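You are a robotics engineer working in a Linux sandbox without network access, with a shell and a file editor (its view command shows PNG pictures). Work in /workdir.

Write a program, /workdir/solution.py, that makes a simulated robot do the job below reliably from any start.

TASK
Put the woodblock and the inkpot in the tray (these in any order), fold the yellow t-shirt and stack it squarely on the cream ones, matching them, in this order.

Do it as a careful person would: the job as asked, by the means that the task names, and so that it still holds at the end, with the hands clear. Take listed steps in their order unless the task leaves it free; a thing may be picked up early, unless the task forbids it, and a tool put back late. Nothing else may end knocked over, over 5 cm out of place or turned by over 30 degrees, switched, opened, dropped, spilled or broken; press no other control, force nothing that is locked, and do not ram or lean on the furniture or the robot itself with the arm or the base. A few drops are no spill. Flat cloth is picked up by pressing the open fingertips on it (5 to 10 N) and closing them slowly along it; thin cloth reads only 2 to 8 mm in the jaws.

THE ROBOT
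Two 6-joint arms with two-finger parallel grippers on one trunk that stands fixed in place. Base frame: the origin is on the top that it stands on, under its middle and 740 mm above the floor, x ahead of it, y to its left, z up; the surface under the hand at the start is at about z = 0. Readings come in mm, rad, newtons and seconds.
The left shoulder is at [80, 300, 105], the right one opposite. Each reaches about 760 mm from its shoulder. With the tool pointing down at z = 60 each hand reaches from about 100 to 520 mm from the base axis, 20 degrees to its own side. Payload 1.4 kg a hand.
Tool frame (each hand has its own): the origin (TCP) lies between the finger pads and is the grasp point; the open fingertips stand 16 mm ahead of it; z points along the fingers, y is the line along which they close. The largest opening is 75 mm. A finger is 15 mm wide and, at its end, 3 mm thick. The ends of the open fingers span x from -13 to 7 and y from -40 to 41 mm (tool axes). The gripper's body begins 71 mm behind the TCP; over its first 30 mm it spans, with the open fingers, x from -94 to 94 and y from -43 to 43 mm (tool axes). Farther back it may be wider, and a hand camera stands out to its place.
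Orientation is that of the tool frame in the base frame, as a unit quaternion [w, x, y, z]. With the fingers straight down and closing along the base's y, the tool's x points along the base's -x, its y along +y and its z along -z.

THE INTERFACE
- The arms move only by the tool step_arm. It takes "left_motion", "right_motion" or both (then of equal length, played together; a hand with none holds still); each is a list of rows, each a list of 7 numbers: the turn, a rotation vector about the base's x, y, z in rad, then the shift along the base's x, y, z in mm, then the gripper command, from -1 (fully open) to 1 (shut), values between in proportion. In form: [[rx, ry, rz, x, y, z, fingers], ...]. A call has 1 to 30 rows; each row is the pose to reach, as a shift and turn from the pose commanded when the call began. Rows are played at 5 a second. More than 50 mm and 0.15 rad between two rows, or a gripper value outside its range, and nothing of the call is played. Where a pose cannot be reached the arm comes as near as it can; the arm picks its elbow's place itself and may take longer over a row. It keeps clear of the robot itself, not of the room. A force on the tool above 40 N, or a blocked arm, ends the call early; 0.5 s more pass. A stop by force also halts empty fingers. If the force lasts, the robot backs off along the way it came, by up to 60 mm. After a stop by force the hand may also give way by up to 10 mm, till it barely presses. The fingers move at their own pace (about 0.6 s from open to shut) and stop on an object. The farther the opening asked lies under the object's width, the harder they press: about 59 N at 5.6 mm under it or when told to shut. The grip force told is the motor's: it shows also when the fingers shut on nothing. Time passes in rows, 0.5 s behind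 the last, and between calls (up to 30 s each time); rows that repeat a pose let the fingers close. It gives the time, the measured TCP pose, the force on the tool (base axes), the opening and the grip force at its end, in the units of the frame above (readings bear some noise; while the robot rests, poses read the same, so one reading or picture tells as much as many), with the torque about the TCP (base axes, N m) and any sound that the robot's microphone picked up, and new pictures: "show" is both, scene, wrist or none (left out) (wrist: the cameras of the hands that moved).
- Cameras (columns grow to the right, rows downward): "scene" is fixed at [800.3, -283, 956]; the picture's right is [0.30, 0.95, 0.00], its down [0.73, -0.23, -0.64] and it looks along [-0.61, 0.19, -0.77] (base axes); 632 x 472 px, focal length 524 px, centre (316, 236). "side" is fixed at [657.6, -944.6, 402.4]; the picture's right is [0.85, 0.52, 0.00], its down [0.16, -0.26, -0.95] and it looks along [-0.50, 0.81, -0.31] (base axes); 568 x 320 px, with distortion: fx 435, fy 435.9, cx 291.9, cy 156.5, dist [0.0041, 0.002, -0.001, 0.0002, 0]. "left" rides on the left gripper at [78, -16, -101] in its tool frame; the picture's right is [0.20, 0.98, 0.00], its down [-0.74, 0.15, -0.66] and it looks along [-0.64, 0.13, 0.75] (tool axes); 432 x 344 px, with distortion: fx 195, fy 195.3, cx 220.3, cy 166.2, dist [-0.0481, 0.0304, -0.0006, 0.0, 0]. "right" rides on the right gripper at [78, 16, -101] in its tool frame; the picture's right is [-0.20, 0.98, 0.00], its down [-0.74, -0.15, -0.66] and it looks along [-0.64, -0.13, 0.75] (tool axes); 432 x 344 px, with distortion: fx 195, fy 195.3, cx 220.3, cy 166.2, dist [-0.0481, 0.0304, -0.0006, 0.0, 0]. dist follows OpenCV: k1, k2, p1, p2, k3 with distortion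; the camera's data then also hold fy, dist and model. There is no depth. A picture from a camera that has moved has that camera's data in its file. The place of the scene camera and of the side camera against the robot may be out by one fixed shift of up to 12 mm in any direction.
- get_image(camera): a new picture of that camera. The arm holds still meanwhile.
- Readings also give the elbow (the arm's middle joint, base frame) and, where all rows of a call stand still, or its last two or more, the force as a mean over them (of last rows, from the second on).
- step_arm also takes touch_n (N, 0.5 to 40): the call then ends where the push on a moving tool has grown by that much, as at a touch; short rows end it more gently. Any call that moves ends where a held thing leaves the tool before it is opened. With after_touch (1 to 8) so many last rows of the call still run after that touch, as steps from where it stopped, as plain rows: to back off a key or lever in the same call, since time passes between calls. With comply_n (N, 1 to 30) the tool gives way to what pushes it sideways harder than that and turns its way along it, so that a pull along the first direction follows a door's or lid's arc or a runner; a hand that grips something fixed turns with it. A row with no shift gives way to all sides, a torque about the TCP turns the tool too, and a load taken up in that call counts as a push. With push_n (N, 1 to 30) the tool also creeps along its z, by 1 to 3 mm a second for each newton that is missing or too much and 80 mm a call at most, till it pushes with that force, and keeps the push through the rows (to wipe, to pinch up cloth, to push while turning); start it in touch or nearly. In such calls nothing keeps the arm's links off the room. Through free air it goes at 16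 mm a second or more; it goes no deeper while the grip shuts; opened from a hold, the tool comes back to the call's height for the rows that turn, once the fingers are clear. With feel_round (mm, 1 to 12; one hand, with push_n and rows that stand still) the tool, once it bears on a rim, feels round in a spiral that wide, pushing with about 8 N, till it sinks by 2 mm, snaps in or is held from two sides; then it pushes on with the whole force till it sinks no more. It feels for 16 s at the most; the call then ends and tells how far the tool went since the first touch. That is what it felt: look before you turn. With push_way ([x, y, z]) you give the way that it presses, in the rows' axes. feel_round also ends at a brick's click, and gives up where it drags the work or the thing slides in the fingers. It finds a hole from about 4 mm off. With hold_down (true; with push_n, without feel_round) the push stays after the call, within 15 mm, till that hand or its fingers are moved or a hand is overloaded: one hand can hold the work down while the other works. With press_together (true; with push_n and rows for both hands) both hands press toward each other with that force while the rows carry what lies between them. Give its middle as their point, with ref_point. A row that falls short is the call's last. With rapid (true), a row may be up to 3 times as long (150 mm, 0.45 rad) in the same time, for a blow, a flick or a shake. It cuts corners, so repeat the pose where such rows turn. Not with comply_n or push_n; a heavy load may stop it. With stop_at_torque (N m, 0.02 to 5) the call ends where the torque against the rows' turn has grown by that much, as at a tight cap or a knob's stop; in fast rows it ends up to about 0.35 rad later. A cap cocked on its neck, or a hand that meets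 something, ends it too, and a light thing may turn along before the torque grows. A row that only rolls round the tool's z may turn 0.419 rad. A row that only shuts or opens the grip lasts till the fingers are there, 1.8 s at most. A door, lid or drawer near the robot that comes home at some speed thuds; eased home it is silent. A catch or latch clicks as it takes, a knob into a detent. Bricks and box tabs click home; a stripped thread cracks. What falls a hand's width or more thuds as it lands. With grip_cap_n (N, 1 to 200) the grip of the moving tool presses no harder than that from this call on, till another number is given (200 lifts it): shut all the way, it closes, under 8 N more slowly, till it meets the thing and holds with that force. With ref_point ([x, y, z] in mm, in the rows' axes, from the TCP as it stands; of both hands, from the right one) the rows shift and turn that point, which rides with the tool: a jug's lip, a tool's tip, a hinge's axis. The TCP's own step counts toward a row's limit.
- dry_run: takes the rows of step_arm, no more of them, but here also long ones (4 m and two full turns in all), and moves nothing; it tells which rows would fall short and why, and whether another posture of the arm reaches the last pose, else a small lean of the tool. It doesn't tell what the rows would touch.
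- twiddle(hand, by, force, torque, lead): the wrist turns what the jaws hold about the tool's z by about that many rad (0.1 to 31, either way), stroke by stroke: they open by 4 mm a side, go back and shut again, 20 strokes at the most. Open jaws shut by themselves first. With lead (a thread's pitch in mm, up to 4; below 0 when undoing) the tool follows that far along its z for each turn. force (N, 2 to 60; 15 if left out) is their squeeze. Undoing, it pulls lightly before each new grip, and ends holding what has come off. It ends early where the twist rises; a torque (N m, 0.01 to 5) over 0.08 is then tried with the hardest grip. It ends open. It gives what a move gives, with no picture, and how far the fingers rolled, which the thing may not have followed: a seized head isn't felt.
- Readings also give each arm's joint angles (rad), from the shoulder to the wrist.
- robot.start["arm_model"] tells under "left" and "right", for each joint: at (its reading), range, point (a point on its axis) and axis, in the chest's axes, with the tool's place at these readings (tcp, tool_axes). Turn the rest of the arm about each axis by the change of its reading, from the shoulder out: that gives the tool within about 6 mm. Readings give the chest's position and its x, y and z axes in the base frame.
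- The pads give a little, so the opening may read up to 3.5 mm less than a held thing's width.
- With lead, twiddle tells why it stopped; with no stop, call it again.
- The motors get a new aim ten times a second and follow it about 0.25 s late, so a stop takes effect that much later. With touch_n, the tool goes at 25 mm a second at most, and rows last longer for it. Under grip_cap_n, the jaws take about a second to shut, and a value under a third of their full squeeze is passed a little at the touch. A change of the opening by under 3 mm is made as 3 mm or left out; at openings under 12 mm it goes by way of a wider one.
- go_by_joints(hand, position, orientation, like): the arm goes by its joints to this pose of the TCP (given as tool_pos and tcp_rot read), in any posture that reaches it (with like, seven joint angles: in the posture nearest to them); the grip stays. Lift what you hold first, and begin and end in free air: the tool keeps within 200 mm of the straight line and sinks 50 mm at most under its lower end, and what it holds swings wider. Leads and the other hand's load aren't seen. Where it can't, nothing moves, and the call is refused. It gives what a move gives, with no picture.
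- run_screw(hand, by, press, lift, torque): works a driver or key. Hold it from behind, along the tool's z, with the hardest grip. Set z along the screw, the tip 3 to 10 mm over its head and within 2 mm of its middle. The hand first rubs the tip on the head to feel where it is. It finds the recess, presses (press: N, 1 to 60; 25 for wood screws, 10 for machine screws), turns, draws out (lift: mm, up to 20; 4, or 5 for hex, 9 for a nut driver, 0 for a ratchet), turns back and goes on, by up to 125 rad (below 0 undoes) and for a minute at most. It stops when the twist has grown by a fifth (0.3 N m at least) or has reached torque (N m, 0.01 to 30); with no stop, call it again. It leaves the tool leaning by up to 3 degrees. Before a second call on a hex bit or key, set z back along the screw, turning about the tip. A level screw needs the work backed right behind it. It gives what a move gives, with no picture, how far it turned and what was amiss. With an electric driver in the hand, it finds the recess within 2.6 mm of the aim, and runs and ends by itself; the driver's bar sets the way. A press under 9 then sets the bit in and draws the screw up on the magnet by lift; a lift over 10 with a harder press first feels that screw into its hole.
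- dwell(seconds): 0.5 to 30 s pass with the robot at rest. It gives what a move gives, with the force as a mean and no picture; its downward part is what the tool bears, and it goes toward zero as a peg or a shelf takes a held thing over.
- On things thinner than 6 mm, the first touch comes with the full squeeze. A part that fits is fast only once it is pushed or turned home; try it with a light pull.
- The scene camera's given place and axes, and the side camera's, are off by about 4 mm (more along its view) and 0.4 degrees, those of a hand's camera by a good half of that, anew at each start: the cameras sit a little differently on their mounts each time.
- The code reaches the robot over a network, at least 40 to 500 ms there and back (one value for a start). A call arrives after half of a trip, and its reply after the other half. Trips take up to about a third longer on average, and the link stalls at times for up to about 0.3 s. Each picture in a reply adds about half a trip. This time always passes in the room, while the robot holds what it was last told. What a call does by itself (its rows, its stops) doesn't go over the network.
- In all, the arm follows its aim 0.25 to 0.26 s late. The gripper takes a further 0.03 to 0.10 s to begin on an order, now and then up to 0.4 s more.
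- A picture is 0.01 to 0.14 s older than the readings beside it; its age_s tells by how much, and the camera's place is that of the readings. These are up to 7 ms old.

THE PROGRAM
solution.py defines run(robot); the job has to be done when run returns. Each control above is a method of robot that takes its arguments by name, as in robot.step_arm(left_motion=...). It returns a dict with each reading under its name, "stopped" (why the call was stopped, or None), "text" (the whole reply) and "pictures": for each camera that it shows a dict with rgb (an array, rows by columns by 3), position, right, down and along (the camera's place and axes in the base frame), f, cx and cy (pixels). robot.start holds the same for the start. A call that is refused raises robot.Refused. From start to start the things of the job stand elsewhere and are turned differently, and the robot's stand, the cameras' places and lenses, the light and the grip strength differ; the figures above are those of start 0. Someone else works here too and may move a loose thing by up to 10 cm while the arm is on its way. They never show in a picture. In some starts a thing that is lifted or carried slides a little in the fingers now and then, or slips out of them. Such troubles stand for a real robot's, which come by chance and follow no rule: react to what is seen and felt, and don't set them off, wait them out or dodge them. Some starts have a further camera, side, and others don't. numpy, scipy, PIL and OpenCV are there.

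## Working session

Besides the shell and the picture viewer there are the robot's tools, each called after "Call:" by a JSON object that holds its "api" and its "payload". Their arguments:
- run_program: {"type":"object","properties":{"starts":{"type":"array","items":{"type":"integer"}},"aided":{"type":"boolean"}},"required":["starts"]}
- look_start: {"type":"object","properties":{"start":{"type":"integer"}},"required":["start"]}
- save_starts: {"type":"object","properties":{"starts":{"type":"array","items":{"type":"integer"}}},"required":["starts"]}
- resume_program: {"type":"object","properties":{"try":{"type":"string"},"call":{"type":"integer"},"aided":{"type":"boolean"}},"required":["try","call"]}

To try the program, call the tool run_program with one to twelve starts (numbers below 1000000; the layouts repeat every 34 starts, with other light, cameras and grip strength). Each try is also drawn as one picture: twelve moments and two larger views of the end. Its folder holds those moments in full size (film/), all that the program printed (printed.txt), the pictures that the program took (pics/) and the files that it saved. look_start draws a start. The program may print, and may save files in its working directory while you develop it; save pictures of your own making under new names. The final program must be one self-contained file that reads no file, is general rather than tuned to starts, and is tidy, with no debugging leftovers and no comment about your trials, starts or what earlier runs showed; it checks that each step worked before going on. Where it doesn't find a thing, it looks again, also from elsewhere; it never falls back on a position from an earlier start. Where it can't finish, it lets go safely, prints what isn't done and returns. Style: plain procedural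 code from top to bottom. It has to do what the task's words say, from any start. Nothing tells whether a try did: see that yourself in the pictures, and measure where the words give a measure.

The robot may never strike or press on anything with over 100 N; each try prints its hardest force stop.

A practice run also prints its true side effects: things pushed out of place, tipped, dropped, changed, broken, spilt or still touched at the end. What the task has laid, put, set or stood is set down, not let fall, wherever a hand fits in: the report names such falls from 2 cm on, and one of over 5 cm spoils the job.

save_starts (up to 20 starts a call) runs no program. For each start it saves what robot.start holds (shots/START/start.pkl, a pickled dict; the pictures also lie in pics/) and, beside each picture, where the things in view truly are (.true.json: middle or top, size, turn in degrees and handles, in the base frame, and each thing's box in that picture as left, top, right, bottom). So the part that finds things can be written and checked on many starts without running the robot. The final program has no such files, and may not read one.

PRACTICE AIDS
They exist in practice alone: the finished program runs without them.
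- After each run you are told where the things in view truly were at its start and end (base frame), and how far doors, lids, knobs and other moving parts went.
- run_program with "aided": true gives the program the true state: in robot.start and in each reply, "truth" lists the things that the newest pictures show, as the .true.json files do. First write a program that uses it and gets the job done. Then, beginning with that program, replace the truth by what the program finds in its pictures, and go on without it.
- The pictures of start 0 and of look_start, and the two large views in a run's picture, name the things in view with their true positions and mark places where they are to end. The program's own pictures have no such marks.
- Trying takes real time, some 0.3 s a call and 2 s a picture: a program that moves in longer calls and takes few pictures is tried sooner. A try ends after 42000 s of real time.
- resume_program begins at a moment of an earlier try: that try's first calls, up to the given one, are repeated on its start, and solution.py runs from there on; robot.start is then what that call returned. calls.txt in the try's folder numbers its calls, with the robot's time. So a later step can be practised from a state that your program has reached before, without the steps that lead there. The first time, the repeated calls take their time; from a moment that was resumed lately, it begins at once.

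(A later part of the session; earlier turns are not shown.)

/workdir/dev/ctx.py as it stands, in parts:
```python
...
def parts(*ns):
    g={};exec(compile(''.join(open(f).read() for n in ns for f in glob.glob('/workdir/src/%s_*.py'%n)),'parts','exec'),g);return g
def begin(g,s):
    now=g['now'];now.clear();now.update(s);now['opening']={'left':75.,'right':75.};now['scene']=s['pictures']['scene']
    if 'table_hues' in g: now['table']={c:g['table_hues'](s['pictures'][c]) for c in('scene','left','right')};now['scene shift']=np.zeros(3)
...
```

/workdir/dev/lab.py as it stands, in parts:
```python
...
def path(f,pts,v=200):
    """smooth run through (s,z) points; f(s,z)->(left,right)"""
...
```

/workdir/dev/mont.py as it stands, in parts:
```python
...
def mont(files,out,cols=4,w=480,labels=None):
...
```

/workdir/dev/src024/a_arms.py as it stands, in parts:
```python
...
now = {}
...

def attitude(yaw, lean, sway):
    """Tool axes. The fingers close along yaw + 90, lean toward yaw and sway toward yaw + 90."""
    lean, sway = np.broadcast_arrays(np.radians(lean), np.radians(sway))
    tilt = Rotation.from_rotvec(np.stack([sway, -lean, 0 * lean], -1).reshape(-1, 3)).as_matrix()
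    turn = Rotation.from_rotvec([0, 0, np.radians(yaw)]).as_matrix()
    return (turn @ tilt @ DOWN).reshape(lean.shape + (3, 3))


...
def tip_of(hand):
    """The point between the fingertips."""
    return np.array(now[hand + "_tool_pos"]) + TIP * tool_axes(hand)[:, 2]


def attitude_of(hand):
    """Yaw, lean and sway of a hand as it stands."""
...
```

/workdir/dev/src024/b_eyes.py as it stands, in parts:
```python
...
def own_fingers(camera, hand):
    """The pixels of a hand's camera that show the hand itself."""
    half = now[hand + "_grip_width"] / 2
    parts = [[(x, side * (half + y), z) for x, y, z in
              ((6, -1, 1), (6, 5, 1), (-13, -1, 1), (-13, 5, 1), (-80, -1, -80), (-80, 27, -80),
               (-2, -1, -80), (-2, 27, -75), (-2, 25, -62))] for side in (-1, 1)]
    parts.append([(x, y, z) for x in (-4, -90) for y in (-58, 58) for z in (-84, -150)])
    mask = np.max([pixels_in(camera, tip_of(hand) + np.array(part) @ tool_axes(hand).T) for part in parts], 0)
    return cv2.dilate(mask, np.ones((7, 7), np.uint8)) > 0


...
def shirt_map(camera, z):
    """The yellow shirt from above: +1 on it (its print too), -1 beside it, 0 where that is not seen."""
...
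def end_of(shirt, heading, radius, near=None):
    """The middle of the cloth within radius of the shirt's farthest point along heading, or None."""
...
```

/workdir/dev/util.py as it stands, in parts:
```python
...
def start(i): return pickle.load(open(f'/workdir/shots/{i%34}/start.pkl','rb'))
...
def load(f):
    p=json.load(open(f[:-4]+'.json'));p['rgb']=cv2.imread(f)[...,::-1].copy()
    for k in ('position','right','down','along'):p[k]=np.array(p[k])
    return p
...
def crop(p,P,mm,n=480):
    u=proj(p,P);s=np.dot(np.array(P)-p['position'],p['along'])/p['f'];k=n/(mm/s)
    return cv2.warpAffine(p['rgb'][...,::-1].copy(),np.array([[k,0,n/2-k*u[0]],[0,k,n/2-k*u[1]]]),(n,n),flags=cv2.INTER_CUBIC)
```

Call:
{"api": "run_program", "payload": {"starts": [374,375,376,377,378,379,380,381,382,383,384,385]}}

```text
start 374: the program ran to its end; ended at 104 s after 48 calls; force stops 0; side effects: none; picture: runs/024_start374/film.png
truly, at the start (base frame, mm): woodblock middle [477.0, 329.0, 10.0], turned -90.0 degrees; tray top [166.0, 48.0, 10.0], turned 88.0 degrees; inkpot middle [363.0, 303.0, 20.0], turned -81.0 degrees; yellow t-shirt middle [266.0, -548.0, 32.0], its own corners (two of the hem, then the upper outer ends) [[344.0, -561.0, 1.0], [272.0, -554.0, 1.0], [239.0, -441.0, 1.0], [303.0, -635.0, 1.0]], the middle of its top edge [189.0, -509.0, 5.0], 20% lying open; folded cream t-shirt middle [359.0, 42.0, 37.0], turned 88.0 degrees; folded cream t-shirt middle [352.0, 43.0, 16.0], turned 87.0 degrees; stock board middle [296.0, 43.0, 3.0], turned 88.0 degrees; tray middle [166.0, 48.0, 17.0], turned 88.0 degrees; purple block middle [350.0, 655.0, 12.0], turned -178.0 degrees
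truly, at the end (base frame, mm): woodblock middle [169.0, 84.0, 20.0], turned 179.0 degrees; tray top [166.0, 48.0, 10.0], turned 88.0 degrees; inkpot middle [168.0, 9.0, 30.0], turned -81.0 degrees; yellow t-shirt middle [266.0, -548.0, 32.0], its own corners (two of the hem, then the upper outer ends) [[344.0, -561.0, 1.0], [272.0, -554.0, 1.0], [239.0, -441.0, 1.0], [303.0, -635.0, 1.0]], the middle of its top edge [189.0, -509.0, 5.0], 20% lying open; folded cream t-shirt middle [359.0, 42.0, 37.0], turned 88.0 degrees; stock board middle [296.0, 43.0, 3.0], turned 88.0 degrees; purple block middle [350.0, 655.0, 12.0], turned -178.0 degrees; tray middle [166.0, 48.0, 17.0], turned 88.0 degrees; folded cream t-shirt middle [352.0, 43.0, 16.0], turned 87.0 degrees; label feeder middle [189.0, 715.0, 38.0], turned 90.0 degrees
Stopped: the sleeve is not to be seen. Not done: fold and stack the shirt.

start 375: the program ran to its end; ended at 271 s after 86 calls; force stops 0; side effects: none; picture: runs/024_start375/film.png
truly, at the start (base frame, mm): woodblock middle [525.0, 487.0, 10.0], turned -99.0 degrees; tray top [247.0, 291.0, 10.0], turned 71.0 degrees; inkpot middle [369.0, 470.0, 20.0], turned -79.0 degrees; yellow t-shirt middle [354.0, -316.0, 32.0], its own corners (two of the hem, then the upper outer ends) [[433.0, -307.0, 1.0], [361.0, -319.0, 1.0], [300.0, -219.0, 1.0], [413.0, -390.0, 1.0]], the middle of its top edge [270.0, -297.0, 5.0], 20% lying open; address label middle [265.0, 915.0, 75.0], turned 90.0 degrees; purple block middle [400.0, 855.0, 12.0], turned -178.0 degrees; label feeder middle [239.0, 915.0, 38.0], turned 90.0 degrees; tray middle [247.0, 291.0, 17.0], turned 71.0 degrees; stock board middle [370.0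, 249.0, 3.0], turned 71.0 degrees; folded cream t-shirt middle [431.0, 231.0, 37.0], turned 72.0 degrees; folded cream t-shirt middle [425.0, 232.0, 16.0], turned 71.0 degrees
truly, at the end (base frame, mm): woodblock middle [252.0, 323.0, 20.0], turned 164.0 degrees; tray top [243.0, 285.0, 10.0], turned 78.0 degrees; inkpot middle [230.0, 247.0, 30.0], turned -119.0 degrees; yellow t-shirt middle [441.0, 240.0, 58.0], its own corners (two of the hem, then the upper outer ends) [[324.0, 218.0, 49.0], [392.0, 226.0, 59.0], [417.0, 220.0, 57.0], [434.0, 265.0, 48.0]], the middle of its top edge [339.0, 274.0, 51.0], 28% lying open; tray middle [243.0, 285.0, 17.0], turned 78.0 degrees; stock board middle [372.0, 261.0, 3.0], turned 78.0 degrees; folded cream t-shirt middle [435.0, 248.0, 37.0], turned 79.0 degrees; folded cream t-shirt middle [428.0, 256.0, 16.0], turned 77.0 degrees

start 376: the program ran to its end; ended at 146 s after 58 calls; force stops 0; side effects: none; picture: runs/024_start376/film.png
truly, at the start (base frame, mm): woodblock middle [435.0, 218.0, 10.0], turned -82.0 degrees; tray top [208.0, 39.0, 10.0], turned 90.0 degrees; inkpot middle [345.0, 228.0, 20.0], turned -68.0 degrees; yellow t-shirt middle [174.0, -576.0, 32.0], its own corners (two of the hem, then the upper outer ends) [[251.0, -596.0, 1.0], [180.0, -582.0, 1.0], [158.0, -467.0, 1.0], [203.0, -666.0, 1.0]], the middle of its top edge [102.0, -529.0, 5.0], 20% lying open; folded cream t-shirt middle [401.0, 40.0, 37.0], turned 90.0 degrees; folded cream t-shirt middle [394.0, 39.0, 16.0], turned 89.0 degrees; purple block middle [350.0, 555.0, 12.0], turned -178.0 degrees; stock board middle [338.0, 38.0, 3.0], turned 90.0 degrees; tray middle [208.0, 39.0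, 17.0], turned 90.0 degrees; address label middle [215.0, 615.0, 75.0], turned 90.0 degrees; label feeder middle [189.0, 615.0, 38.0], turned 90.0 degrees
truly, at the end (base frame, mm): woodblock middle [206.0, 77.0, 20.0], turned 1.0 degrees; tray top [208.0, 39.0, 10.0], turned 90.0 degrees; inkpot middle [210.0, -5.0, 30.0], turned -50.0 degrees; yellow t-shirt middle [421.0, 41.0, 59.0], its own corners (two of the hem, then the upper outer ends) [[367.0, 50.0, 63.0], [352.0, 86.0, 54.0], [400.0, 30.0, 62.0], [428.0, 68.0, 49.0]], the middle of its top edge [293.0, 31.0, 49.0], 30% lying open; purple block middle [350.0, 555.0, 12.0], turned -178.0 degrees; tray middle [208.0, 39.0, 17.0], turned 90.0 degrees; folded cream t-shirt middle [402.0, 40.0, 37.0], turned 90.0 degrees; stock board middle [338.0, 38.0, 3.0], turned 90.0 degrees; address label middle [215.0, 615.0, 75.0], turned 90.0 degrees; folded cream t-shirt middle [394.0, 39.0, 16.0], turned 89.0 degrees; label feeder middle [189.0, 615.0, 38.0], turned 90.0 degrees
truly, parts that move: door lever turns from 0 (shut) to 40 (open) degrees: -0 at the start, -0 to -0 on the way, -0 at the end

start 377: the program ran to its end; ended at 167 s after 54 calls; force stops 0; side effects: none; picture: runs/024_start377/film.png
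truly, at the start (base frame, mm): woodblock middle [469.0, 236.0, 10.0], turned -113.0 degrees; tray top [239.0, 18.0, 10.0], turned 80.0 degrees; inkpot middle [377.0, 233.0, 20.0], turned -76.0 degrees; yellow t-shirt middle [362.0, -516.0, 32.0], its own corners (two of the hem, then the upper outer ends) [[441.0, -526.0, 1.0], [368.0, -521.0, 1.0], [332.0, -409.0, 1.0], [402.0, -601.0, 1.0]], the middle of its top edge [284.0, -478.0, 5.0], 21% lying open; folded cream t-shirt middle [430.0, -12.0, 37.0], turned 81.0 degrees; folded cream t-shirt middle [423.0, -6.0, 16.0], turned 80.0 degrees; stock board middle [367.0, -4.0, 3.0], turned 80.0 degrees; purple block middle [400.0, 605.0, 12.0], turned -178.0 degrees; tray middle [239.0, 18.0, 17.0], turned 80.0 degrees; label feeder middle [239.0, 665.0, 38.0], turned 90.0 degrees
truly, at the end (base frame, mm): woodblock middle [244.0, 53.0, 20.0], turned 171.0 degrees; tray top [239.0, 18.0, 10.0], turned 80.0 degrees; inkpot middle [229.0, -24.0, 30.0], turned -76.0 degrees; yellow t-shirt middle [452.0, -18.0, 61.0], its own corners (two of the hem, then the upper outer ends) [[378.0, -11.0, 49.0], [396.0, -9.0, 57.0], [423.0, -45.0, 65.0], [435.0, 6.0, 49.0]], the middle of its top edge [335.0, 1.0, 49.0], 28% lying open; tray middle [239.0, 18.0, 17.0], turned 80.0 degrees; stock board middle [368.0, -4.0, 3.0], turned 80.0 degrees; purple block middle [400.0, 605.0, 12.0], turned -178.0 degrees; folded cream t-shirt middle [432.0, -13.0, 37.0], turned 80.0 degrees; address label middle [265.0, 665.0, 75.0], turned 90.0 degrees; folded cream t-shirt middle [424.0, -6.0, 16.0], turned 79.0 degrees; label feeder middle [239.0, 665.0, 38.0], turned 90.0 degrees
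truly, parts that move: door lever turns from 0 (shut) to 40 (open) degrees: -0 at the start, -0 to -0 on the way, -0 at the end

start 378: the program ran to its end; ended at 165 s after 56 calls; force stops 0; side effects: none; picture: runs/024_start378/film.png
truly, at the start (base frame, mm): woodblock middle [417.0, 227.0, 10.0], turned -98.0 degrees; tray top [219.0, 41.0, 10.0], turned 87.0 degrees; inkpot middle [352.0, 205.0, 20.0], turned -94.0 degrees; yellow t-shirt middle [300.0, -626.0, 32.0], its own corners (two of the hem, then the upper outer ends) [[379.0, -619.0, 1.0], [307.0, -630.0, 1.0], [248.0, -529.0, 1.0], [357.0, -702.0, 1.0]], the middle of its top edge [216.0, -607.0, 5.0], 21% lying open; folded cream t-shirt middle [412.0, 34.0, 37.0], turned 88.0 degrees; purple block middle [350.0, 555.0, 12.0], turned -178.0 degrees; folded cream t-shirt middle [405.0, 35.0, 16.0], turned 87.0 degrees; stock board middle [349.0, 35.0, 3.0], turned 87.0 degrees; tray middle [219.0, 41.0, 17.0], turned 87.0 degrees; label feeder middle [189.0, 615.0, 38.0], turned 90.0 degrees
truly, at the end (base frame, mm): woodblock middle [217.0, 71.0, 20.0], turned 0.0 degrees; tray top [219.0, 41.0, 10.0], turned 87.0 degrees; inkpot middle [214.0, -1.0, 30.0], turned -70.0 degrees; yellow t-shirt middle [426.0, 19.0, 60.0], its own corners (two of the hem, then the upper outer ends) [[347.0, 22.0, 58.0], [374.0, 12.0, 63.0], [413.0, 15.0, 65.0], [381.0, 46.0, 49.0]], the middle of its top edge [308.0, 34.0, 50.0], 29% lying open; tray middle [219.0, 41.0, 17.0], turned 87.0 degrees; stock board middle [349.0, 34.0, 3.0], turned 87.0 degrees; purple block middle [350.0, 555.0, 12.0], turned -178.0 degrees; folded cream t-shirt middle [414.0, 34.0, 37.0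], turned 87.0 degrees; folded cream t-shirt middle [406.0, 35.0, 16.0], turned 86.0 degrees; address label middle [215.0, 615.0, 75.0], turned 90.0 degrees; label feeder middle [189.0, 615.0, 38.0], turned 90.0 degrees

start 379: the program ran to its end; ended at 173 s after 64 calls; force stops 0; side effects: none; picture: runs/024_start379/film.png
truly, at the start (base frame, mm): woodblock middle [424.0, 295.0, 10.0], turned -64.0 degrees; tray top [221.0, 92.0, 10.0], turned 91.0 degrees; inkpot middle [319.0, 304.0, 20.0], turned -113.0 degrees; yellow t-shirt middle [316.0, -449.0, 32.0], its own corners (two of the hem, then the upper outer ends) [[393.0, -428.0, 1.0], [323.0, -451.0, 1.0], [247.0, -362.0, 1.0], [385.0, -513.0, 1.0]], the middle of its top edge [230.0, -444.0, 5.0], 21% lying open; folded cream t-shirt middle [415.0, 97.0, 37.0], turned 91.0 degrees; folded cream t-shirt middle [406.0, 95.0, 16.0], turned 90.0 degrees; stock board middle [351.0, 94.0, 3.0], turned 91.0 degrees; tray middle [221.0, 92.0, 17.0], turned 91.0 degrees; purple block middle [350.0, 655.0, 12.0], turned -178.0 degrees
truly, at the end (base frame, mm): woodblock middle [218.0, 147.0, 20.0], turned -9.0 degrees; tray top [216.0, 107.0, 10.0], turned 82.0 degrees; inkpot middle [207.0, 69.0, 30.0], turned -117.0 degrees; yellow t-shirt middle [402.0, 94.0, 62.0], its own corners (two of the hem, then the upper outer ends) [[296.0, 57.0, 49.0], [313.0, 108.0, 57.0], [441.0, 136.0, 56.0], [398.0, 111.0, 49.0]], the middle of its top edge [330.0, 94.0, 85.0], 25% lying open; tray middle [216.0, 107.0, 17.0], turned 82.0 degrees; stock board middle [345.0, 91.0, 3.0], turned 82.0 degrees; folded cream t-shirt middle [408.0, 83.0, 37.0], turned 82.0 degrees; folded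 cream t-shirt middle [402.0, 89.0, 16.0], turned 81.0 degrees; purple block middle [350.0, 655.0, 12.0], turned -178.0 degrees; address label middle [215.0, 715.0, 75.0], turned 90.0 degrees
Stopped: the shirt is not neat: its size is not that of the pile, its edges are not those of the pile. Not done: fold and stack the shirt.

start 380: the program ran to its end; ended at 149 s after 53 calls; force stops 0; side effects: none; picture: runs/024_start380/film.png
truly, at the start (base frame, mm): woodblock middle [462.0, 216.0, 10.0], turned -93.0 degrees; tray top [172.0, 13.0, 10.0], turned 78.0 degrees; inkpot middle [306.0, 204.0, 20.0], turned -97.0 degrees; yellow t-shirt middle [183.0, -599.0, 32.0], its own corners (two of the hem, then the upper outer ends) [[258.0, -624.0, 1.0], [187.0, -605.0, 1.0], [175.0, -488.0, 1.0], [204.0, -691.0, 1.0]], the middle of its top edge [114.0, -546.0, 5.0], 21% lying open; purple block middle [350.0, 555.0, 12.0], turned -178.0 degrees; folded cream t-shirt middle [362.0, -27.0, 37.0], turned 78.0 degrees; folded cream t-shirt middle [355.0, -22.0, 16.0], turned 77.0 degrees; stock board middle [299.0, -15.0, 3.0], turned 78.0 degrees; address label middle [215.0, 615.0, 75.0], turned 90.0 degrees; tray middle [172.0, 13.0, 17.0], turned 78.0 degrees; label feeder middle [189.0, 615.0, 38.0], turned 90.0 degrees
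truly, at the end (base frame, mm): woodblock middle [180.0, 52.0, 20.0], turned -13.0 degrees; tray top [173.0, 13.0, 10.0], turned 77.0 degrees; inkpot middle [166.0, -23.0, 30.0], turned -92.0 degrees; yellow t-shirt middle [381.0, -19.0, 58.0], its own corners (two of the hem, then the upper outer ends) [[255.0, -24.0, 51.0], [334.0, -10.0, 52.0], [411.0, -25.0, 54.0], [380.0, 7.0, 48.0]], the middle of its top edge [278.0, 0.0, 52.0], 29% lying open; folded cream t-shirt middle [362.0, -27.0, 37.0], turned 78.0 degrees; stock board middle [299.0, -16.0, 3.0], turned 77.0 degrees; folded cream t-shirt middle [355.0, -23.0, 16.0], turned 77.0 degrees; tray middle [173.0, 13.0, 17.0], turned 77.0 degrees; purple block middle [350.0, 555.0, 12.0], turned -178.0 degrees; address label middle [215.0, 615.0, 75.0], turned 90.0 degrees; label feeder middle [189.0, 615.0, 38.0], turned 90.0 degrees

start 381: the program ran to its end; ended at 137 s after 53 calls; force stops 0; side effects: none; picture: runs/024_start381/film.png
truly, at the start (base frame, mm): woodblock middle [472.0, 314.0, 10.0], turned -93.0 degrees; tray top [201.0, 31.0, 10.0], turned 88.0 degrees; inkpot middle [328.0, 274.0, 20.0], turned -104.0 degrees; yellow t-shirt middle [213.0, -518.0, 32.0], its own corners (two of the hem, then the upper outer ends) [[291.0, -501.0, 1.0], [221.0, -520.0, 1.0], [150.0, -427.0, 1.0], [279.0, -585.0, 1.0]], the middle of its top edge [127.0, -508.0, 5.0], 20% lying open; folded cream t-shirt middle [394.0, 28.0, 37.0], turned 89.0 degrees; folded cream t-shirt middle [387.0, 28.0, 16.0], turned 88.0 degrees; stock board middle [331.0, 28.0, 3.0], turned 88.0 degrees; tray middle [201.0, 31.0, 17.0], turned 88.0 degrees; purple block middle [350.0,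 655.0, 12.0], turned -178.0 degrees
truly, at the end (base frame, mm): woodblock middle [201.0, 69.0, 20.0], turned 178.0 degrees; tray top [201.0, 31.0, 10.0], turned 88.0 degrees; inkpot middle [202.0, -10.0, 30.0], turned -101.0 degrees; yellow t-shirt middle [402.0, 24.0, 58.0], its own corners (two of the hem, then the upper outer ends) [[331.0, 22.0, 51.0], [338.0, 72.0, 55.0], [364.0, 8.0, 57.0], [388.0, 61.0, 48.0]], the middle of its top edge [281.0, 37.0, 48.0], 31% lying open; folded cream t-shirt middle [395.0, 32.0, 37.0], turned 90.0 degrees; tray middle [201.0, 31.0, 17.0], turned 88.0 degrees; stock board middle [331.0, 28.0, 3.0], turned 88.0 degrees; folded cream t-shirt middle [387.0, 28.0, 16.0], turned 87.0 degrees; purple block middle [350.0, 655.0, 12.0], turned -178.0 degrees; address label middle [215.0, 715.0, 75.0], turned 90.0 degrees; label feeder middle [189.0, 715.0, 38.0], turned 90.0 degrees

start 382: the program ran to its end; ended at 240 s after 93 calls; force stops 0; side effects: none; picture: runs/024_start382/film.png
truly, at the start (base frame, mm): woodblock middle [487.0, 557.0, 10.0], turned -61.0 degrees; tray top [260.0, 307.0, 10.0], turned 90.0 degrees; inkpot middle [375.0, 519.0, 20.0], turned -121.0 degrees; yellow t-shirt middle [277.0, -207.0, 32.0], its own corners (two of the hem, then the upper outer ends) [[356.0, -217.0, 1.0], [283.0, -212.0, 1.0], [248.0, -100.0, 1.0], [316.0, -293.0, 1.0]], the middle of its top edge [200.0, -168.0, 5.0], 21% lying open; tray middle [260.0, 307.0, 17.0], turned 90.0 degrees; address label middle [265.0, 965.0, 75.0], turned 90.0 degrees; label feeder middle [239.0, 965.0, 38.0], turned 90.0 degrees; purple block middle [400.0, 905.0, 12.0], turned -178.0 degrees; stock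 board middle [389.0, 307.0, 3.0], turned 90.0 degrees; folded cream t-shirt middle [453.0, 308.0, 37.0], turned 90.0 degrees; folded cream t-shirt middle [446.0, 307.0, 16.0], turned 89.0 degrees
truly, at the end (base frame, mm): woodblock middle [254.0, 352.0, 20.0], turned -101.0 degrees; tray top [257.0, 318.0, 10.0], turned 87.0 degrees; inkpot middle [253.0, 276.0, 30.0], turned -157.0 degrees; yellow t-shirt middle [460.0, 315.0, 61.0], its own corners (two of the hem, then the upper outer ends) [[373.0, 312.0, 49.0], [406.0, 308.0, 59.0], [470.0, 303.0, 67.0], [466.0, 328.0, 51.0]], the middle of its top edge [350.0, 314.0, 58.0], 27% lying open; tray middle [257.0, 318.0, 17.0], turned 87.0 degrees; stock board middle [389.0, 323.0, 3.0], turned 87.0 degrees; folded cream t-shirt middle [452.0, 321.0, 37.0], turned 88.0 degrees; folded cream t-shirt middle [445.0, 322.0, 16.0], turned 87.0 degrees
Stopped: the shirt is not neat: its size is not that of the pile. Not done: fold and stack the shirt.

start 383: the program ran to its end; ended at 151 s after 58 calls; force stops 0; side effects: none; picture: runs/024_start383/film.png
truly, at the start (base frame, mm): woodblock middle [424.0, 279.0, 10.0], turned -105.0 degrees; tray top [147.0, 53.0, 10.0], turned 97.0 degrees; inkpot middle [286.0, 262.0, 20.0], turned -96.0 degrees; yellow t-shirt middle [160.0, -522.0, 32.0], its own corners (two of the hem, then the upper outer ends) [[235.0, -546.0, 1.0], [165.0, -528.0, 1.0], [150.0, -412.0, 1.0], [182.0, -613.0, 1.0]], the middle of its top edge [90.0, -470.0, 5.0], 20% lying open; folded cream t-shirt middle [339.0, 78.0, 37.0], turned 97.0 degrees; folded cream t-shirt middle [330.0, 71.0, 16.0], turned 96.0 degrees; stock board middle [276.0,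 68.0, 3.0], turned 97.0 degrees; purple block middle [300.0, 605.0, 12.0], turned -178.0 degrees; tray middle [147.0, 53.0, 17.0], turned 97.0 degrees; address label middle [165.0, 665.0, 75.0], turned 90.0 degrees
truly, at the end (base frame, mm): woodblock middle [143.0, 80.0, 20.0], turned -173.0 degrees; tray top [147.0, 53.0, 10.0], turned 97.0 degrees; inkpot middle [144.0, 7.0, 30.0], turned -78.0 degrees; yellow t-shirt middle [347.0, 83.0, 60.0], its own corners (two of the hem, then the upper outer ends) [[247.0, 53.0, 49.0], [287.0, 95.0, 59.0], [318.0, 59.0, 64.0], [345.0, 113.0, 49.0]], the middle of its top edge [237.0, 50.0, 59.0], 26% lying open; folded cream t-shirt middle [339.0, 77.0, 37.0], turned 96.0 degrees; stock board middle [277.0, 68.0, 3.0], turned 97.0 degrees; folded cream t-shirt middle [330.0, 70.0, 16.0], turned 96.0 degrees; tray middle [147.0, 53.0, 17.0], turned 97.0 degrees; purple block middle [300.0, 605.0, 12.0], turned -178.0 degrees
Stopped: the shirt is not neat: it is not square. Not done: fold and stack the shirt.

start 384: the program ran to its end; ended at 274 s after 102 calls; force stops 0; side effects: none; picture: runs/024_start384/film.png
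truly, at the start (base frame, mm): woodblock middle [496.0, 589.0, 10.0], turned -72.0 degrees; tray top [230.0, 336.0, 10.0], turned 98.0 degrees; inkpot middle [377.0, 566.0, 20.0], turned -113.0 degrees; yellow t-shirt middle [346.0, -192.0, 32.0], its own corners (two of the hem, then the upper outer ends) [[423.0, -173.0, 1.0], [353.0, -194.0, 1.0], [279.0, -103.0, 1.0], [413.0, -258.0, 1.0]], the middle of its top edge [259.0, -185.0, 5.0], 20% lying open; tray middle [230.0, 336.0, 17.0], turned 98.0 degrees; label feeder middle [239.0, 965.0, 38.0], turned 90.0 degrees; address label middle [265.0, 965.0, 75.0], turned 90.0 degrees; stock board middle [358.0, 354.0, 3.0], turned 98.0 degrees; purple block middle [400.0, 905.0, 12.0], turned -178.0 degrees; folded cream t-shirt middle [421.0, 364.0, 37.0], turned 98.0 degrees; folded cream t-shirt middle [412.0, 356.0, 16.0], turned 97.0 degrees
truly, at the end (base frame, mm): woodblock middle [222.0, 404.0, 20.0], turned -101.0 degrees; tray top [228.0, 361.0, 10.0], turned 88.0 degrees; inkpot middle [226.0, 324.0, 30.0], turned -151.0 degrees; yellow t-shirt middle [461.0, 364.0, 60.0], its own corners (two of the hem, then the upper outer ends) [[477.0, 409.0, 49.0], [467.0, 329.0, 63.0], [453.0, 385.0, 64.0], [439.0, 404.0, 49.0]], the middle of its top edge [324.0, 370.0, 49.0], 28% lying open; tray middle [228.0, 361.0, 17.0], turned 88.0 degrees; stock board middle [359.0, 362.0, 3.0], turned 88.0 degrees; folded cream t-shirt middle [423.0, 362.0, 37.0], turned 88.0 degrees; folded cream t-shirt middle [415.0, 362.0, 16.0], turned 87.0 degrees

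start 385: the program ran to its end; ended at 203 s after 71 calls; force stops 0; side effects: none; picture: runs/024_start385/film.png
truly, at the start (base frame, mm): woodblock middle [469.0, 356.0, 10.0], turned -86.0 degrees; tray top [221.0, 102.0, 10.0], turned 103.0 degrees; inkpot middle [405.0, 384.0, 20.0], turned -80.0 degrees; yellow t-shirt middle [277.0, -409.0, 32.0], its own corners (two of the hem, then the upper outer ends) [[356.0, -404.0, 1.0], [284.0, -413.0, 1.0], [227.0, -311.0, 1.0], [332.0, -486.0, 1.0]], the middle of its top edge [193.0, -387.0, 5.0], 21% lying open; folded cream t-shirt middle [409.0, 147.0, 37.0], turned 103.0 degrees; folded cream t-shirt middle [401.0, 139.0, 16.0], turned 102.0 degrees; stock board middle [348.0, 131.0, 3.0], turned 103.0 degrees; tray middle [221.0, 102.0, 17.0], turned 103.0 degrees; purple block middle [400.0, 705.0, 12.0], turned -178.0 degrees
truly, at the end (base frame, mm): woodblock middle [216.0, 124.0, 20.0], turned -169.0 degrees; tray top [222.0, 94.0, 10.0], turned 99.0 degrees; inkpot middle [230.0, 52.0, 30.0], turned -85.0 degrees; yellow t-shirt middle [429.0, 124.0, 60.0], its own corners (two of the hem, then the upper outer ends) [[356.0, 97.0, 53.0], [371.0, 108.0, 58.0], [391.0, 94.0, 59.0], [405.0, 162.0, 48.0]], the middle of its top edge [308.0, 117.0, 49.0], 30% lying open; tray middle [222.0, 94.0, 17.0], turned 99.0 degrees; address label middle [265.0, 765.0, 75.0], turned 90.0 degrees; label feeder middle [239.0, 765.0, 38.0], turned 90.0 degrees; stock board middle [351.0, 115.0, 3.0], turned 99.0 degrees; purple block middle [400.0, 705.0, 12.0], turned -178.0 degrees; folded cream t-shirt middle [414.0, 128.0, 37.0], turned 99.0 degrees; folded cream t-shirt middle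 [405.0, 118.0, 16.0], turned 98.0 degrees
```

```bash
cd /workdir
ls runs/024_start374 runs/024_start374/pics; cat runs/024_start374/calls.txt | cut -c1-200 | tail -40; cat dev/util.py
```

```text
runs/024_start374:
calls.txt
film
film.png
pics
printed.txt
solution.py

runs/024_start374/pics:
000_left.json
000_left.png
000_right.json
000_right.png
000_scene.json
000_scene.png
000_side.json
000_side.png
001_scene.json
001_scene.png
002_scene.json
002_scene.png
003_scene.json
003_scene.png
004_scene.json
004_scene.png
005_scene.json
005_scene.png
006_scene.json
006_scene.png
007_left.json
007_left.png
008_left.json
008_left.png
009_left.json
009_left.png
012_left.json
012_left.png
014_left.json
014_left.png
016_left.json
016_left.png
017_left.json
017_left.png
019_left.json
019_left.png
021_left.json
021_left.png
024_left.json
024_left.png
027_scene.json
027_scene.png
028_scene.json
028_scene.png
029_scene.json
029_scene.png
030_scene.json
030_scene.png
031_left.json
031_left.png
032_left.json
032_left.png
033_scene.json
033_scene.png
034_scene.json
034_scene.png
035_scene.json
035_scene.png
036_scene.json
036_scene.png
037_scene.json
037_scene.png
038_scene.json
038_scene.png
039_scene.json
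039_scene.png
040_scene.json
040_scene.png
041_left.json
041_left.png
042_left.json
042_left.png
043_left.json
043_left.png
045_left.json
045_left.png
045_right.json
045_right.png
046_scene.json
046_scene.png
047_scene.json
047_scene.png
048_right.json
048_right.png
049_scene.json
049_scene.png
050_scene.json
050_scene.png
051_right.json
051_right.png
052_scene.json
052_scene.png
053_scene.json
053_scene.png
054_right.json
054_right.png
9 17.0 s step_arm
10 19.4 s step_arm
11 23.3 s step_arm
12 24.5 s step_arm
13 26.3 s step_arm
14 28.0 s step_arm
15 30.9 s step_arm
16 32.3 s step_arm
17 35.2 s step_arm
18 40.0 s step_arm
19 41.7 s step_arm
20 43.5 s step_arm
21 45.0 s step_arm
22 46.5 s step_arm
23 48.7 s step_arm
24 50.4 s step_arm
25 52.6 s step_arm
26 54.4 s step_arm
27 56.2 s step_arm
28 58.5 s step_arm
29 60.0 s step_arm
30 61.6 s step_arm
31 63.8 s step_arm
32 65.4 s step_arm
33 66.9 s step_arm
34 68.7 s step_arm
35 70.9 s step_arm
36 73.3 s step_arm
37 75.1 s step_arm
38 77.8 s step_arm
39 81.3 s step_arm
40 84.3 s step_arm
41 85.8 s step_arm
42 89.0 s step_arm
43 91.9 s step_arm
44 93.4 s step_arm
45 96.6 s step_arm
46 99.5 s step_arm
47 101.1 s step_arm
48 104.3 s step_arm
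import pickle,json,numpy as np,cv2
def proj(p,P):
    d=np.asarray(P,float)-np.array(p['position']);x=d@p['right'];y=d@p['down'];z=d@p['along']
    x,y=x/z,y/z
    if p.get('dist') is not None:
        k1,k2,p1,p2,k3=p['dist'];r=x*x+y*y;s=1+k1*r+k2*r*r+k3*r**3
        x,y=x*s+2*p1*x*y+p2*(r+2*x*x),y*s+p1*(r+2*y*y)+2*p2*x*y
    return np.stack([p['f']*x+p['cx'],p.get('fy',p['f'])*y+p['cy']],-1)
def start(i): return pickle.load(open(f'/workdir/shots/{i%34}/start.pkl','rb'))
def things(i):
    T={}
    for c in ['side','left','right','scene']:
        for x in json.load(open(f'/workdir/shots/{i%34}/pics/000_{c}.true.json'))['things']:
            n=x['name']
            if n=='tray' and 'top' in x: n='traytop'
            if n.startswith('folded'): n='cream%d'%(x['centre'][2]>30)
            T[n]=x
    return T
def load(f):
    p=json.load(open(f[:-4]+'.json'));p['rgb']=cv2.imread(f)[...,::-1].copy()
    for k in ('position','right','down','along'):p[k]=np.array(p[k])
    return p
import glob
def topview(p,x0=0,x1=620,y0=-800,y1=200,z=3,s=1.):
    X,Y=np.meshgrid(np.arange(x0,x1,s),np.arange(y0,y1,s),indexing='ij')
    uv=proj(p,np.stack([X,Y,z+0*X],-1)).astype(np.float32)
    return cv2.remap(p['rgb'][...,::-1].copy(),uv[...,0],uv[...,1],cv2.INTER_CUBIC)
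def log(run,i): return pickle.load(open(f'/workdir/runs/{run:03d}_start{i}/log.pkl','rb'))
def pics(run,i,tag,cam):
    """files of the pictures that camera took in calls with this tag"""
    L=log(run,i);fs=sorted(glob.glob(f'/workdir/runs/{run:03d}_start{i}/pics/*_{cam}.png'))
    tags=[e['tag'] for e in L if cam in e['r']['cams']]
    return [f for f,t in zip(fs,tags) if t==tag]
def yel(e): return ([x for x in e['r'].get('truth') or [] if x['name'].startswith('yel')] or [None])[0]
def crop(p,P,mm,n=480):
    u=proj(p,P);s=np.dot(np.array(P)-p['position'],p['along'])/p['f'];k=n/(mm/s)
    return cv2.warpAffine(p['rgb'][...,::-1].copy(),np.array([[k,0,n/2-k*u[0]],[0,k,n/2-k*u[1]]]),(n,n),flags=cv2.INTER_CUBIC)
```

View /workdir/runs/024_start374/film.png

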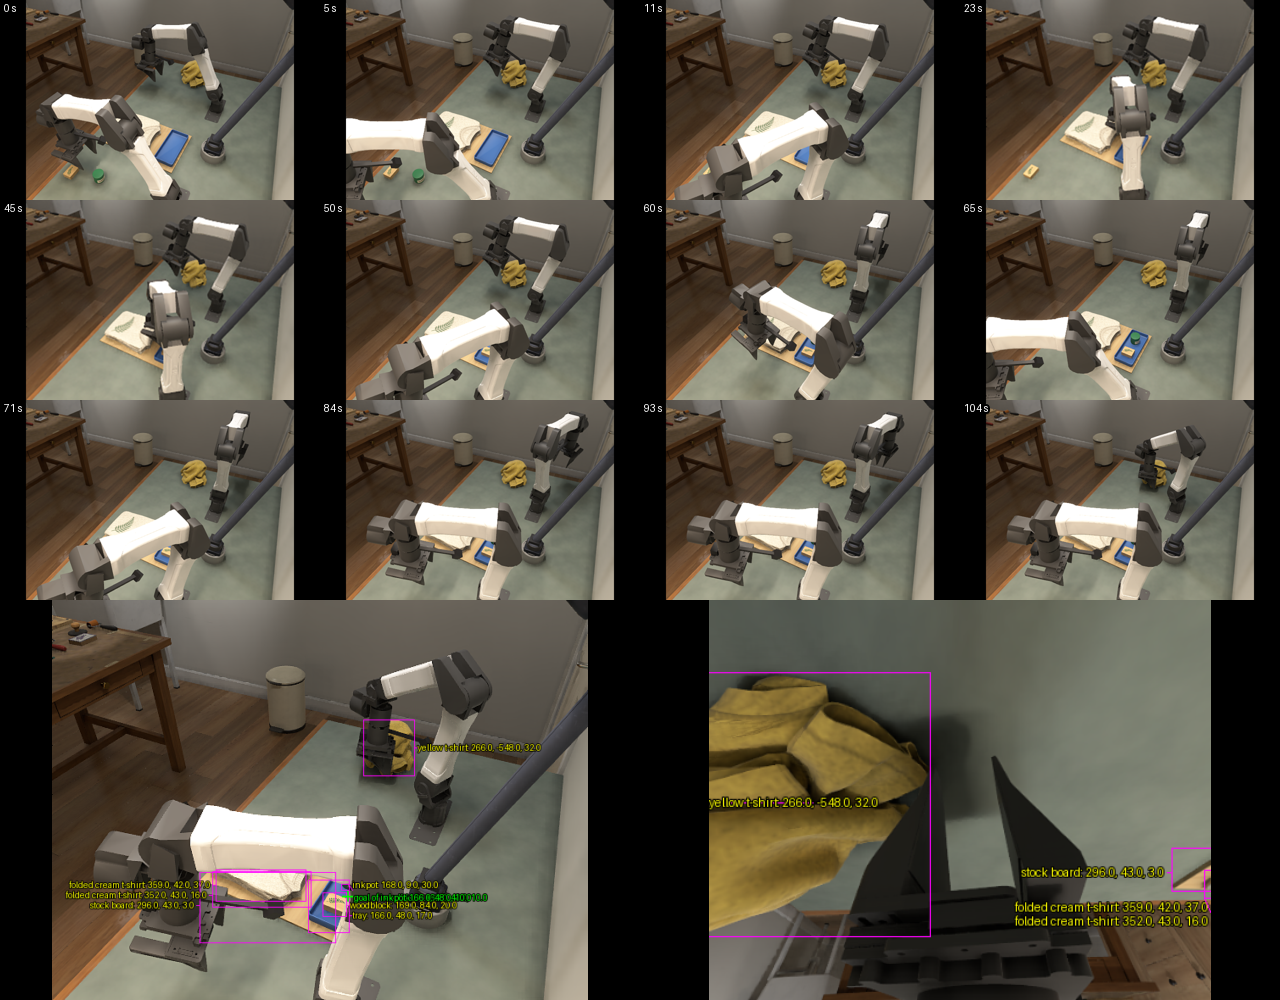

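```bash
cd /workdir; cat runs/024_start374/pics/048_right.json; echo; cat runs/024_start374/pics/047_scene.json; echo; cat dev/ctx.py dev/mont.py dev/spy.py dev/var.py; cat dev/replay.py | head -60
```

```text
{"position": [142.4, -408.8, 149.5], "right": [-0.0551, 0.9985, -0.0006], "down": [0.7501, 0.0417, 0.6601], "along": [0.659, 0.0359, -0.7512], "f": 195.0, "cx": 220.3, "cy": 166.2, "fy": 195.3, "dist": [-0.0481, 0.0304, -0.0006, 0.0, 0], "model": "radial", "age_s": 0.106}
{"position": [-48.0, 647.5, 785.4], "right": [-0.9043, -0.427, 0.0], "down": [-0.2683, 0.5683, -0.7779], "along": [0.3321, -0.7034, -0.6284], "f": 534.4, "cx": 316.0, "cy": 236.0, "age_s": 0.084}
"""the program's functions, with the readings of a logged call"""
import sys;sys.path.insert(0,'/workdir/dev');import util,numpy as np,cv2,glob
from mont import mont
def prog(f='/workdir/solution.py'):
    g={};exec(compile(open(f).read(),f,'exec'),g);return g
def parts(*ns):
    g={};exec(compile(''.join(open(f).read() for n in ns for f in glob.glob('/workdir/src/%s_*.py'%n)),'parts','exec'),g);return g
def begin(g,s):
    now=g['now'];now.clear();now.update(s);now['opening']={'left':75.,'right':75.};now['scene']=s['pictures']['scene']
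    if 'table_hues' in g: now['table']={c:g['table_hues'](s['pictures'][c]) for c in('scene','left','right')};now['scene shift']=np.zeros(3)
def pic(run,i,L,n,cam):
    fs=sorted(glob.glob(f'/workdir/runs/{run:03d}_start{i}/pics/*_{cam}.png'));k=sum(cam in e['r']['cams'] for e in L[:n])
    return dict(L[n]['r']['cams'][cam],rgb=cv2.imread(fs[k])[...,::-1].copy())
def at(g,run,i,tag,k=-1):
    """sets now[] to the state after that call; returns the log entry"""
    L=util.log(run,i);idx=tag if isinstance(tag,int) else [n for n,e in enumerate(L) if e['tag']==tag and (e['r']['cams'] or 'left_tool_pos' in e['r'])][k];now=g['now']
    begin(g,dict(L[0]['r'],pictures={c:pic(run,i,L,0,c) for c in L[0]['r']['cams']}))
    for e in L[:idx+1]: now.update({a:b for a,b in e['r'].items() if a!='cams'})
    now['pictures']={c:pic(run,i,L,idx,c) for c in L[idx]['r']['cams']};now['opening']=L[idx].get('opening');now.update(L[idx].get('state',{}));return L[idx]
def pose(x,k=90): return np.array([*x['centre'][:2],x['yaw']%180-k])
import sys,cv2,numpy as np
def mont(files,out,cols=4,w=480,labels=None):
    ims=[]
    for k,f in enumerate(files):
        im=cv2.imread(f) if isinstance(f,str) else f
        im=cv2.resize(im,(w,int(w*im.shape[0]/im.shape[1])),interpolation=cv2.INTER_CUBIC if w>im.shape[1] else cv2.INTER_AREA)
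        t=labels[k] if labels else (f.split('/')[-3][-8:]+' '+f.split('/')[-1][:-4] if isinstance(f,str) else str(k))
        cv2.putText(im,t,(3,13),0,.45,(0,0,0),3);cv2.putText(im,t,(3,13),0,.45,(255,255,255),1)
        ims.append(im)
    rows=[]
    for k in range(0,len(ims),cols):
        r=ims[k:k+cols];h=max(i.shape[0] for i in r)
        r=[np.pad(i,((0,h-i.shape[0]),(0,0),(0,0))) for i in r]
        r=np.hstack(r);rows.append(np.pad(r,((0,0),(0,cols*w-r.shape[1]),(0,0))))
    cv2.imwrite(out,np.vstack(rows))
if __name__=='__main__':
    mont(sys.argv[3:],'/workdir/pics/m.png',int(sys.argv[1]),int(sys.argv[2]))


# ---------------------------------------------------------------- practice logger
import pickle,time,os,sys
LOG=[];TRUTH={};TAG=['start'];VAR={}
class Spy:
    def __init__(s,robot): s.r=robot;s.Refused=robot.Refused;s.start=s.keep(robot.start,None)
    def keep(s,r,args):
        for x in r.get('truth') or []:
            n=x['name']
            if n=='tray' and 'top' in x: n='traytop'
            if n.startswith('folded'): n='cream%d'%(x['centre'][2]>30)
            TRUTH[n]=x
        q={k:v for k,v in r.items() if k!='pictures'};q['cams']={c:{k:v for k,v in p.items() if k!='rgb'} for c,p in (r.get('pictures') or {}).items()}
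        if LOG: LOG[-1]['notes']=now.pop('notes',[])+now.pop('fits',[])
        LOG.append(dict(tag=TAG[0],args=args,r=q,wall=time.time(),strain=now.pop('strain',None),opening=dict(now.get('opening',{})),state={k:now[k] for k in('scene shift',) if k in now}))
        with open('log.pkl','wb') as f: pickle.dump(LOG,f)
        if r.get('stopped') or 'out of reach' in r.get('text',''): print('STOP',TAG[0],r.get('stopped'),[l[:120] for l in r['text'].split('\n') if 'out of reach' in l])
        r={k:v for k,v in r.items() if k!='truth'};r.setdefault('pictures',{});return r
    def name(s):
        f=sys._getframe(2);ns=[]
        while f and f.f_code.co_name!='run': ns.append(f.f_code.co_name);f=f.f_back
        ns=[n for n in ns[::-1] if n not in('move','play','fold_shirt','stack_shirt','main','side_look')];TAG[0]='.'.join(ns[:1]+ns[1:][-1:])
    def step_arm(s,**k):
        s.name()
        if 'show' not in k:
            if TAG[0] in('halve.carry','fold_sides.carry') and not any(now['opening'].values()) and sum(e['tag']==TAG[0] and 'scene' in e['r']['cams'] for e in LOG)<2 and len(k['left_motion'])<30: k['show']='scene'
            elif TAG[0].endswith('.pinch') and k.get('push_n'): k['show']='wrist'
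        r=s.keep(s.r.step_arm(**k),k)
        if k.get('show')=='scene' and not any(now['opening'].values()) and 'side' in s.start['pictures'] and VAR.get('side',1): s.keep(s.r.get_image(camera='side'),{})
        return r
    def get_image(s,**k): s.name();return s.keep(s.r.get_image(**k),k)
def note(*a): now.setdefault('notes',[]).append(a)
def say(*a): note(*a);print(*[np.round(x,1) if isinstance(x,(float,np.ndarray,np.floating)) else x for x in a])
def side_look():
    if 'side' in now['robot'].start['pictures']: now['robot'].get_image(camera='side')
main=run
def run(robot):
    spy=Spy(robot)
    try:
        if 'before' in globals(): before(spy)
        main(spy)
        if 'after' in globals(): after()
    except Exception as e:
        import traceback;print('TROUBLE',repr(e)[:200],[t.lineno for t in traceback.extract_tb(e.__traceback__)])
    LOG[-1]['notes']=now.pop('notes',[])+now.pop('fits',[])
    with open('log.pkl','wb') as f: pickle.dump(LOG,f)


def before(spy):
    k=VAR['k']=layout() if 'cream1' in TRUTH else -1
_pat=pat;_flaws=flaws
def pat(pile):
    now['robot'].get_image(camera='scene');side_look()
    if TRUTH: report('laid')
    _pat(pile)
def flaws(pile):
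    w=_flaws(pile);side_look()
    if TRUTH: report('end')
    wrist_views(pile)
    return w
"""real rows of run 6 on the local cloth, drawn from the real cameras"""
import os,sys;os.environ['Q']='1'
from ctx import *
import sim,lab,cloth
from lab import X,V,Rz,Rot
g=prog('/workdir/dev/probe006.py');mat=eval(sys.argv[1]);ims=[];labs=[];np.set_printoptions(precision=0,suppress=True,linewidth=200)
def both(s,i,tag,k,cam,P,mm):
    at(g,6,i,tag,k);p=g['now']['pictures'][cam];a=util.crop(p,P,mm,300);q=dict(p,dist=None)
    def project(A): d=A-q['position'];z=d@q['along'];return np.c_[(util.proj(q,A)-util.proj(q,P))*300/mm*((P-q['position'])@q['along'])/q['f']+150,1/z]
    im,m,z=cloth.draw(project,q['position'],300,300);im[~m]=(120,130,120);ims.extend([a,np.clip(im,0,255).astype(np.uint8)[...,::-1].copy()]);labs.extend(['%d %s'%(i,tag),'local'])
for i in map(int,sys.argv[3:]):
    s=sim.Sim(i,g);cloth.material(*mat);p=s.T['cream1'];lab.world(s.front,(*p['centre'][:2],p['yaw']-90));s.dragged=True;s.picture=lambda n:None;L=util.log(6,i)
    N={n[0]:n[1:] for e in L[::-1] for n in e.get('notes',[]) if isinstance(n[0],str)};col=N['collar'][1]+[*N['collar'][3],0]
    cloth.flat(col[:2],col[2]);lab.world(2000,(-900,0,0));lab.wait(.6);go=False
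    def pose(r,h): return np.array(r[h+'_tool_pos']),Rot.from_quat(np.roll(r[h+'_tcp_rot'],-1)).as_matrix()
    for e in L:
        if 'left_tool_pos' not in e['r']: continue
        go=go or e['tag']=='shoulder_pinch'
        if go:
            a=dict(e['args']);a.pop('show',None)
            for h in sim.HS:
                s.c[h]=(*pose(last['r'],h),last['opening'][h]);m=a.get(h+'_motion')
                if m:
                    m=np.array(m);err=pose(e['r'],h)[0]-s.c[h][0]-m[-1,3:6];m[:,3:6]+=np.linspace(0,1,len(m)+1)[1:,None]*err*[1,1,'push_n' not in a];a[h+'_motion']=m.tolist()
            s.step_arm(**a);P=(s.c['left'][0]+s.c['right'][0])/2
            if e['tag']=='hang':
                both(s,i,'hang',-1,'side',P-[0,0,200],560);lab.world(s.front,(*p['centre'][:2],p['yaw']-90));O=N['O'][0]
                print(i,'hang hem',[[*g['in_frame'](O,c).round().astype(int).tolist(),int(c[2])] for c in (lab.at(440,-166),lab.at(440,166))],'real',[[*g['in_frame'](O,c).round().astype(int).tolist(),int(c[2])] for c in N['hang'][1][:2]])
            if e['tag']=='half_let':
                lab.wait(1);O2=N['O2'][0];A=g['in_frame'](O2,X[:,:2]);both(s,i,'look3',0,'scene',np.array([*g['placed'](O2,70,0),10]),480)
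                print('   far',A[abs(A[:,1])<30,0].max().round(),'near',A[:,0].min().round(),'top',X[:,2].max().round(),'real',N['half far'][0][2],N['half far'][2].min(),N['half far'][5]);break
        last=e
mont(ims,sys.argv[2],4,300,labs)
```

```bash
cd /workdir; cat > dev/cl.py <<'E'
"""the program's eyes on the pictures of a clean run (no log): hands are placed by their cameras"""
import sys;sys.path.insert(0,'/workdir/dev')
from ctx import *
from scipy.spatial.transform import Rotation as Rot
np.set_printoptions(precision=1,suppress=True,linewidth=200,legacy='1.25')
g=parts('a','b','c','d','e');now=g['now']
S0=util.start(0);MOUNT={}
for h in('left','right'):
    R=Rot.from_quat(np.roll(S0[h+'_tcp_rot'],-1)).as_matrix();c=S0['pictures'][h]
    MOUNT[h]=(R.T@(c['position']-S0[h+'_tool_pos']),R.T@np.array([c['right'],c['down'],c['along']]).T)
def files(run,i,cam=''): return sorted(glob.glob(f'/workdir/runs/{run:03d}_start{i}/pics/*{cam}.png'))
def put(h,c,width=75):
    R=np.array([c['right'],c['down'],c['along']]).T@MOUNT[h][1].T;R=Rot.from_matrix(R)
    now[h+'_tool_pos']=c['position']-R.apply(MOUNT[h][0]);now[h+'_tcp_rot']=np.roll(R.as_quat(),1);now[h+'_grip_width']=width
def away(h):
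    now[h+'_tool_pos']=g['BASE'][h]+[-50,250*(1 if h=='left' else -1),170];now[h+'_tcp_rot']=np.roll(Rot.from_matrix(g['attitude'](100*(1 if h=='left' else -1),10,0)).as_quat(),1)
def setup(run,i):
    d=f'/workdir/runs/{run:03d}_start{i}/pics/';P={c:util.load(d+f'000_{c}.png') for c in('scene','left','right')}
    begin(g,dict(S0,pictures=P))
def see(run,i,n,cam,width=75):
    c=util.load(f'/workdir/runs/{run:03d}_start{i}/pics/{n:03d}_{cam}.png');now['pictures']={cam:c}
    for h in('left','right'): put(h,c,width) if h==cam else away(h)
    c=g['look'](cam)
    if cam=='scene': c['free']=c['free']|True
    return c
def mark(c,P,im,col):
    u=g['project'](c,np.array(P,float))[0];cv2.circle(im,tuple(np.round(u).astype(int).tolist()),3,col,-1)
globals().update({k:v for k,v in g.items() if k[0]!='_' and k not in('np','cv2')})
E
cat > dev/t60.py <<'E'
from cl import *
setup(24,374);ims=[]
c=see(24,374,47,'scene');m=shirt_map(c,3);e=end_of(m,108,32);print('expected',e,(m>0).sum())
im=c['rgb'][...,::-1].copy();mark(c,[*e,3],im,(0,0,255));mark(c,[239,-441,1],im,(255,0,0));c2=dict(c,rgb=im[...,::-1]);ims.append(util.crop(c2,np.array([266,-520,10.]),400))
for n in(48,51,54):
    c=see(24,374,n,'right',34);m=shirt_map(c,3);print(tip_of('right'),attitude_of('right'),end_of(m,108,32,e),end_of(m,108,32),(m>0).sum())
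    im=c['rgb'][...,::-1].copy();mark(c,[*e,3],im,(0,0,255));mark(c,[239,-441,1],im,(255,0,0));ims.append(im)
for n,cam in((41,'left'),(42,'left'),(43,'left'),(45,'left'),(45,'right')):
    c=see(24,374,n,cam);print(n,cam,tip_of(cam));ims.append(c['rgb'][...,::-1].copy())
mont(ims,'/workdir/pics/m.png',3,430)
E
cd dev; python3 t60.py
```

```text
expected [ 244.9 -433. ] 10085
[ 221.9 -404.7   33.3] (14.91598600564275, 0.33484154996558213, -0.0687721844779404) [ 243.6 -447.2] [ 243.6 -447.2] 7715
[ 218.9 -400.7   37.1] (14.63120879773819, 0.6061786317982831, -0.28395846590852525) [ 243.3 -446.6] [ 243.3 -446.6] 7861
[ 217.4 -402.4   36. ] (14.964473950071842, 0.6421430904242732, 0.11804248667652595) [ 242.8 -447.1] [ 242.8 -447.1] 7802
41 left [292.5 112.  226.5]
42 left [213.6  38.1 233. ]
43 left [464.4  64.9  63. ]
45 left [293.3 348.7 173.4]
45 right [320.9  57.1  61.1]
```

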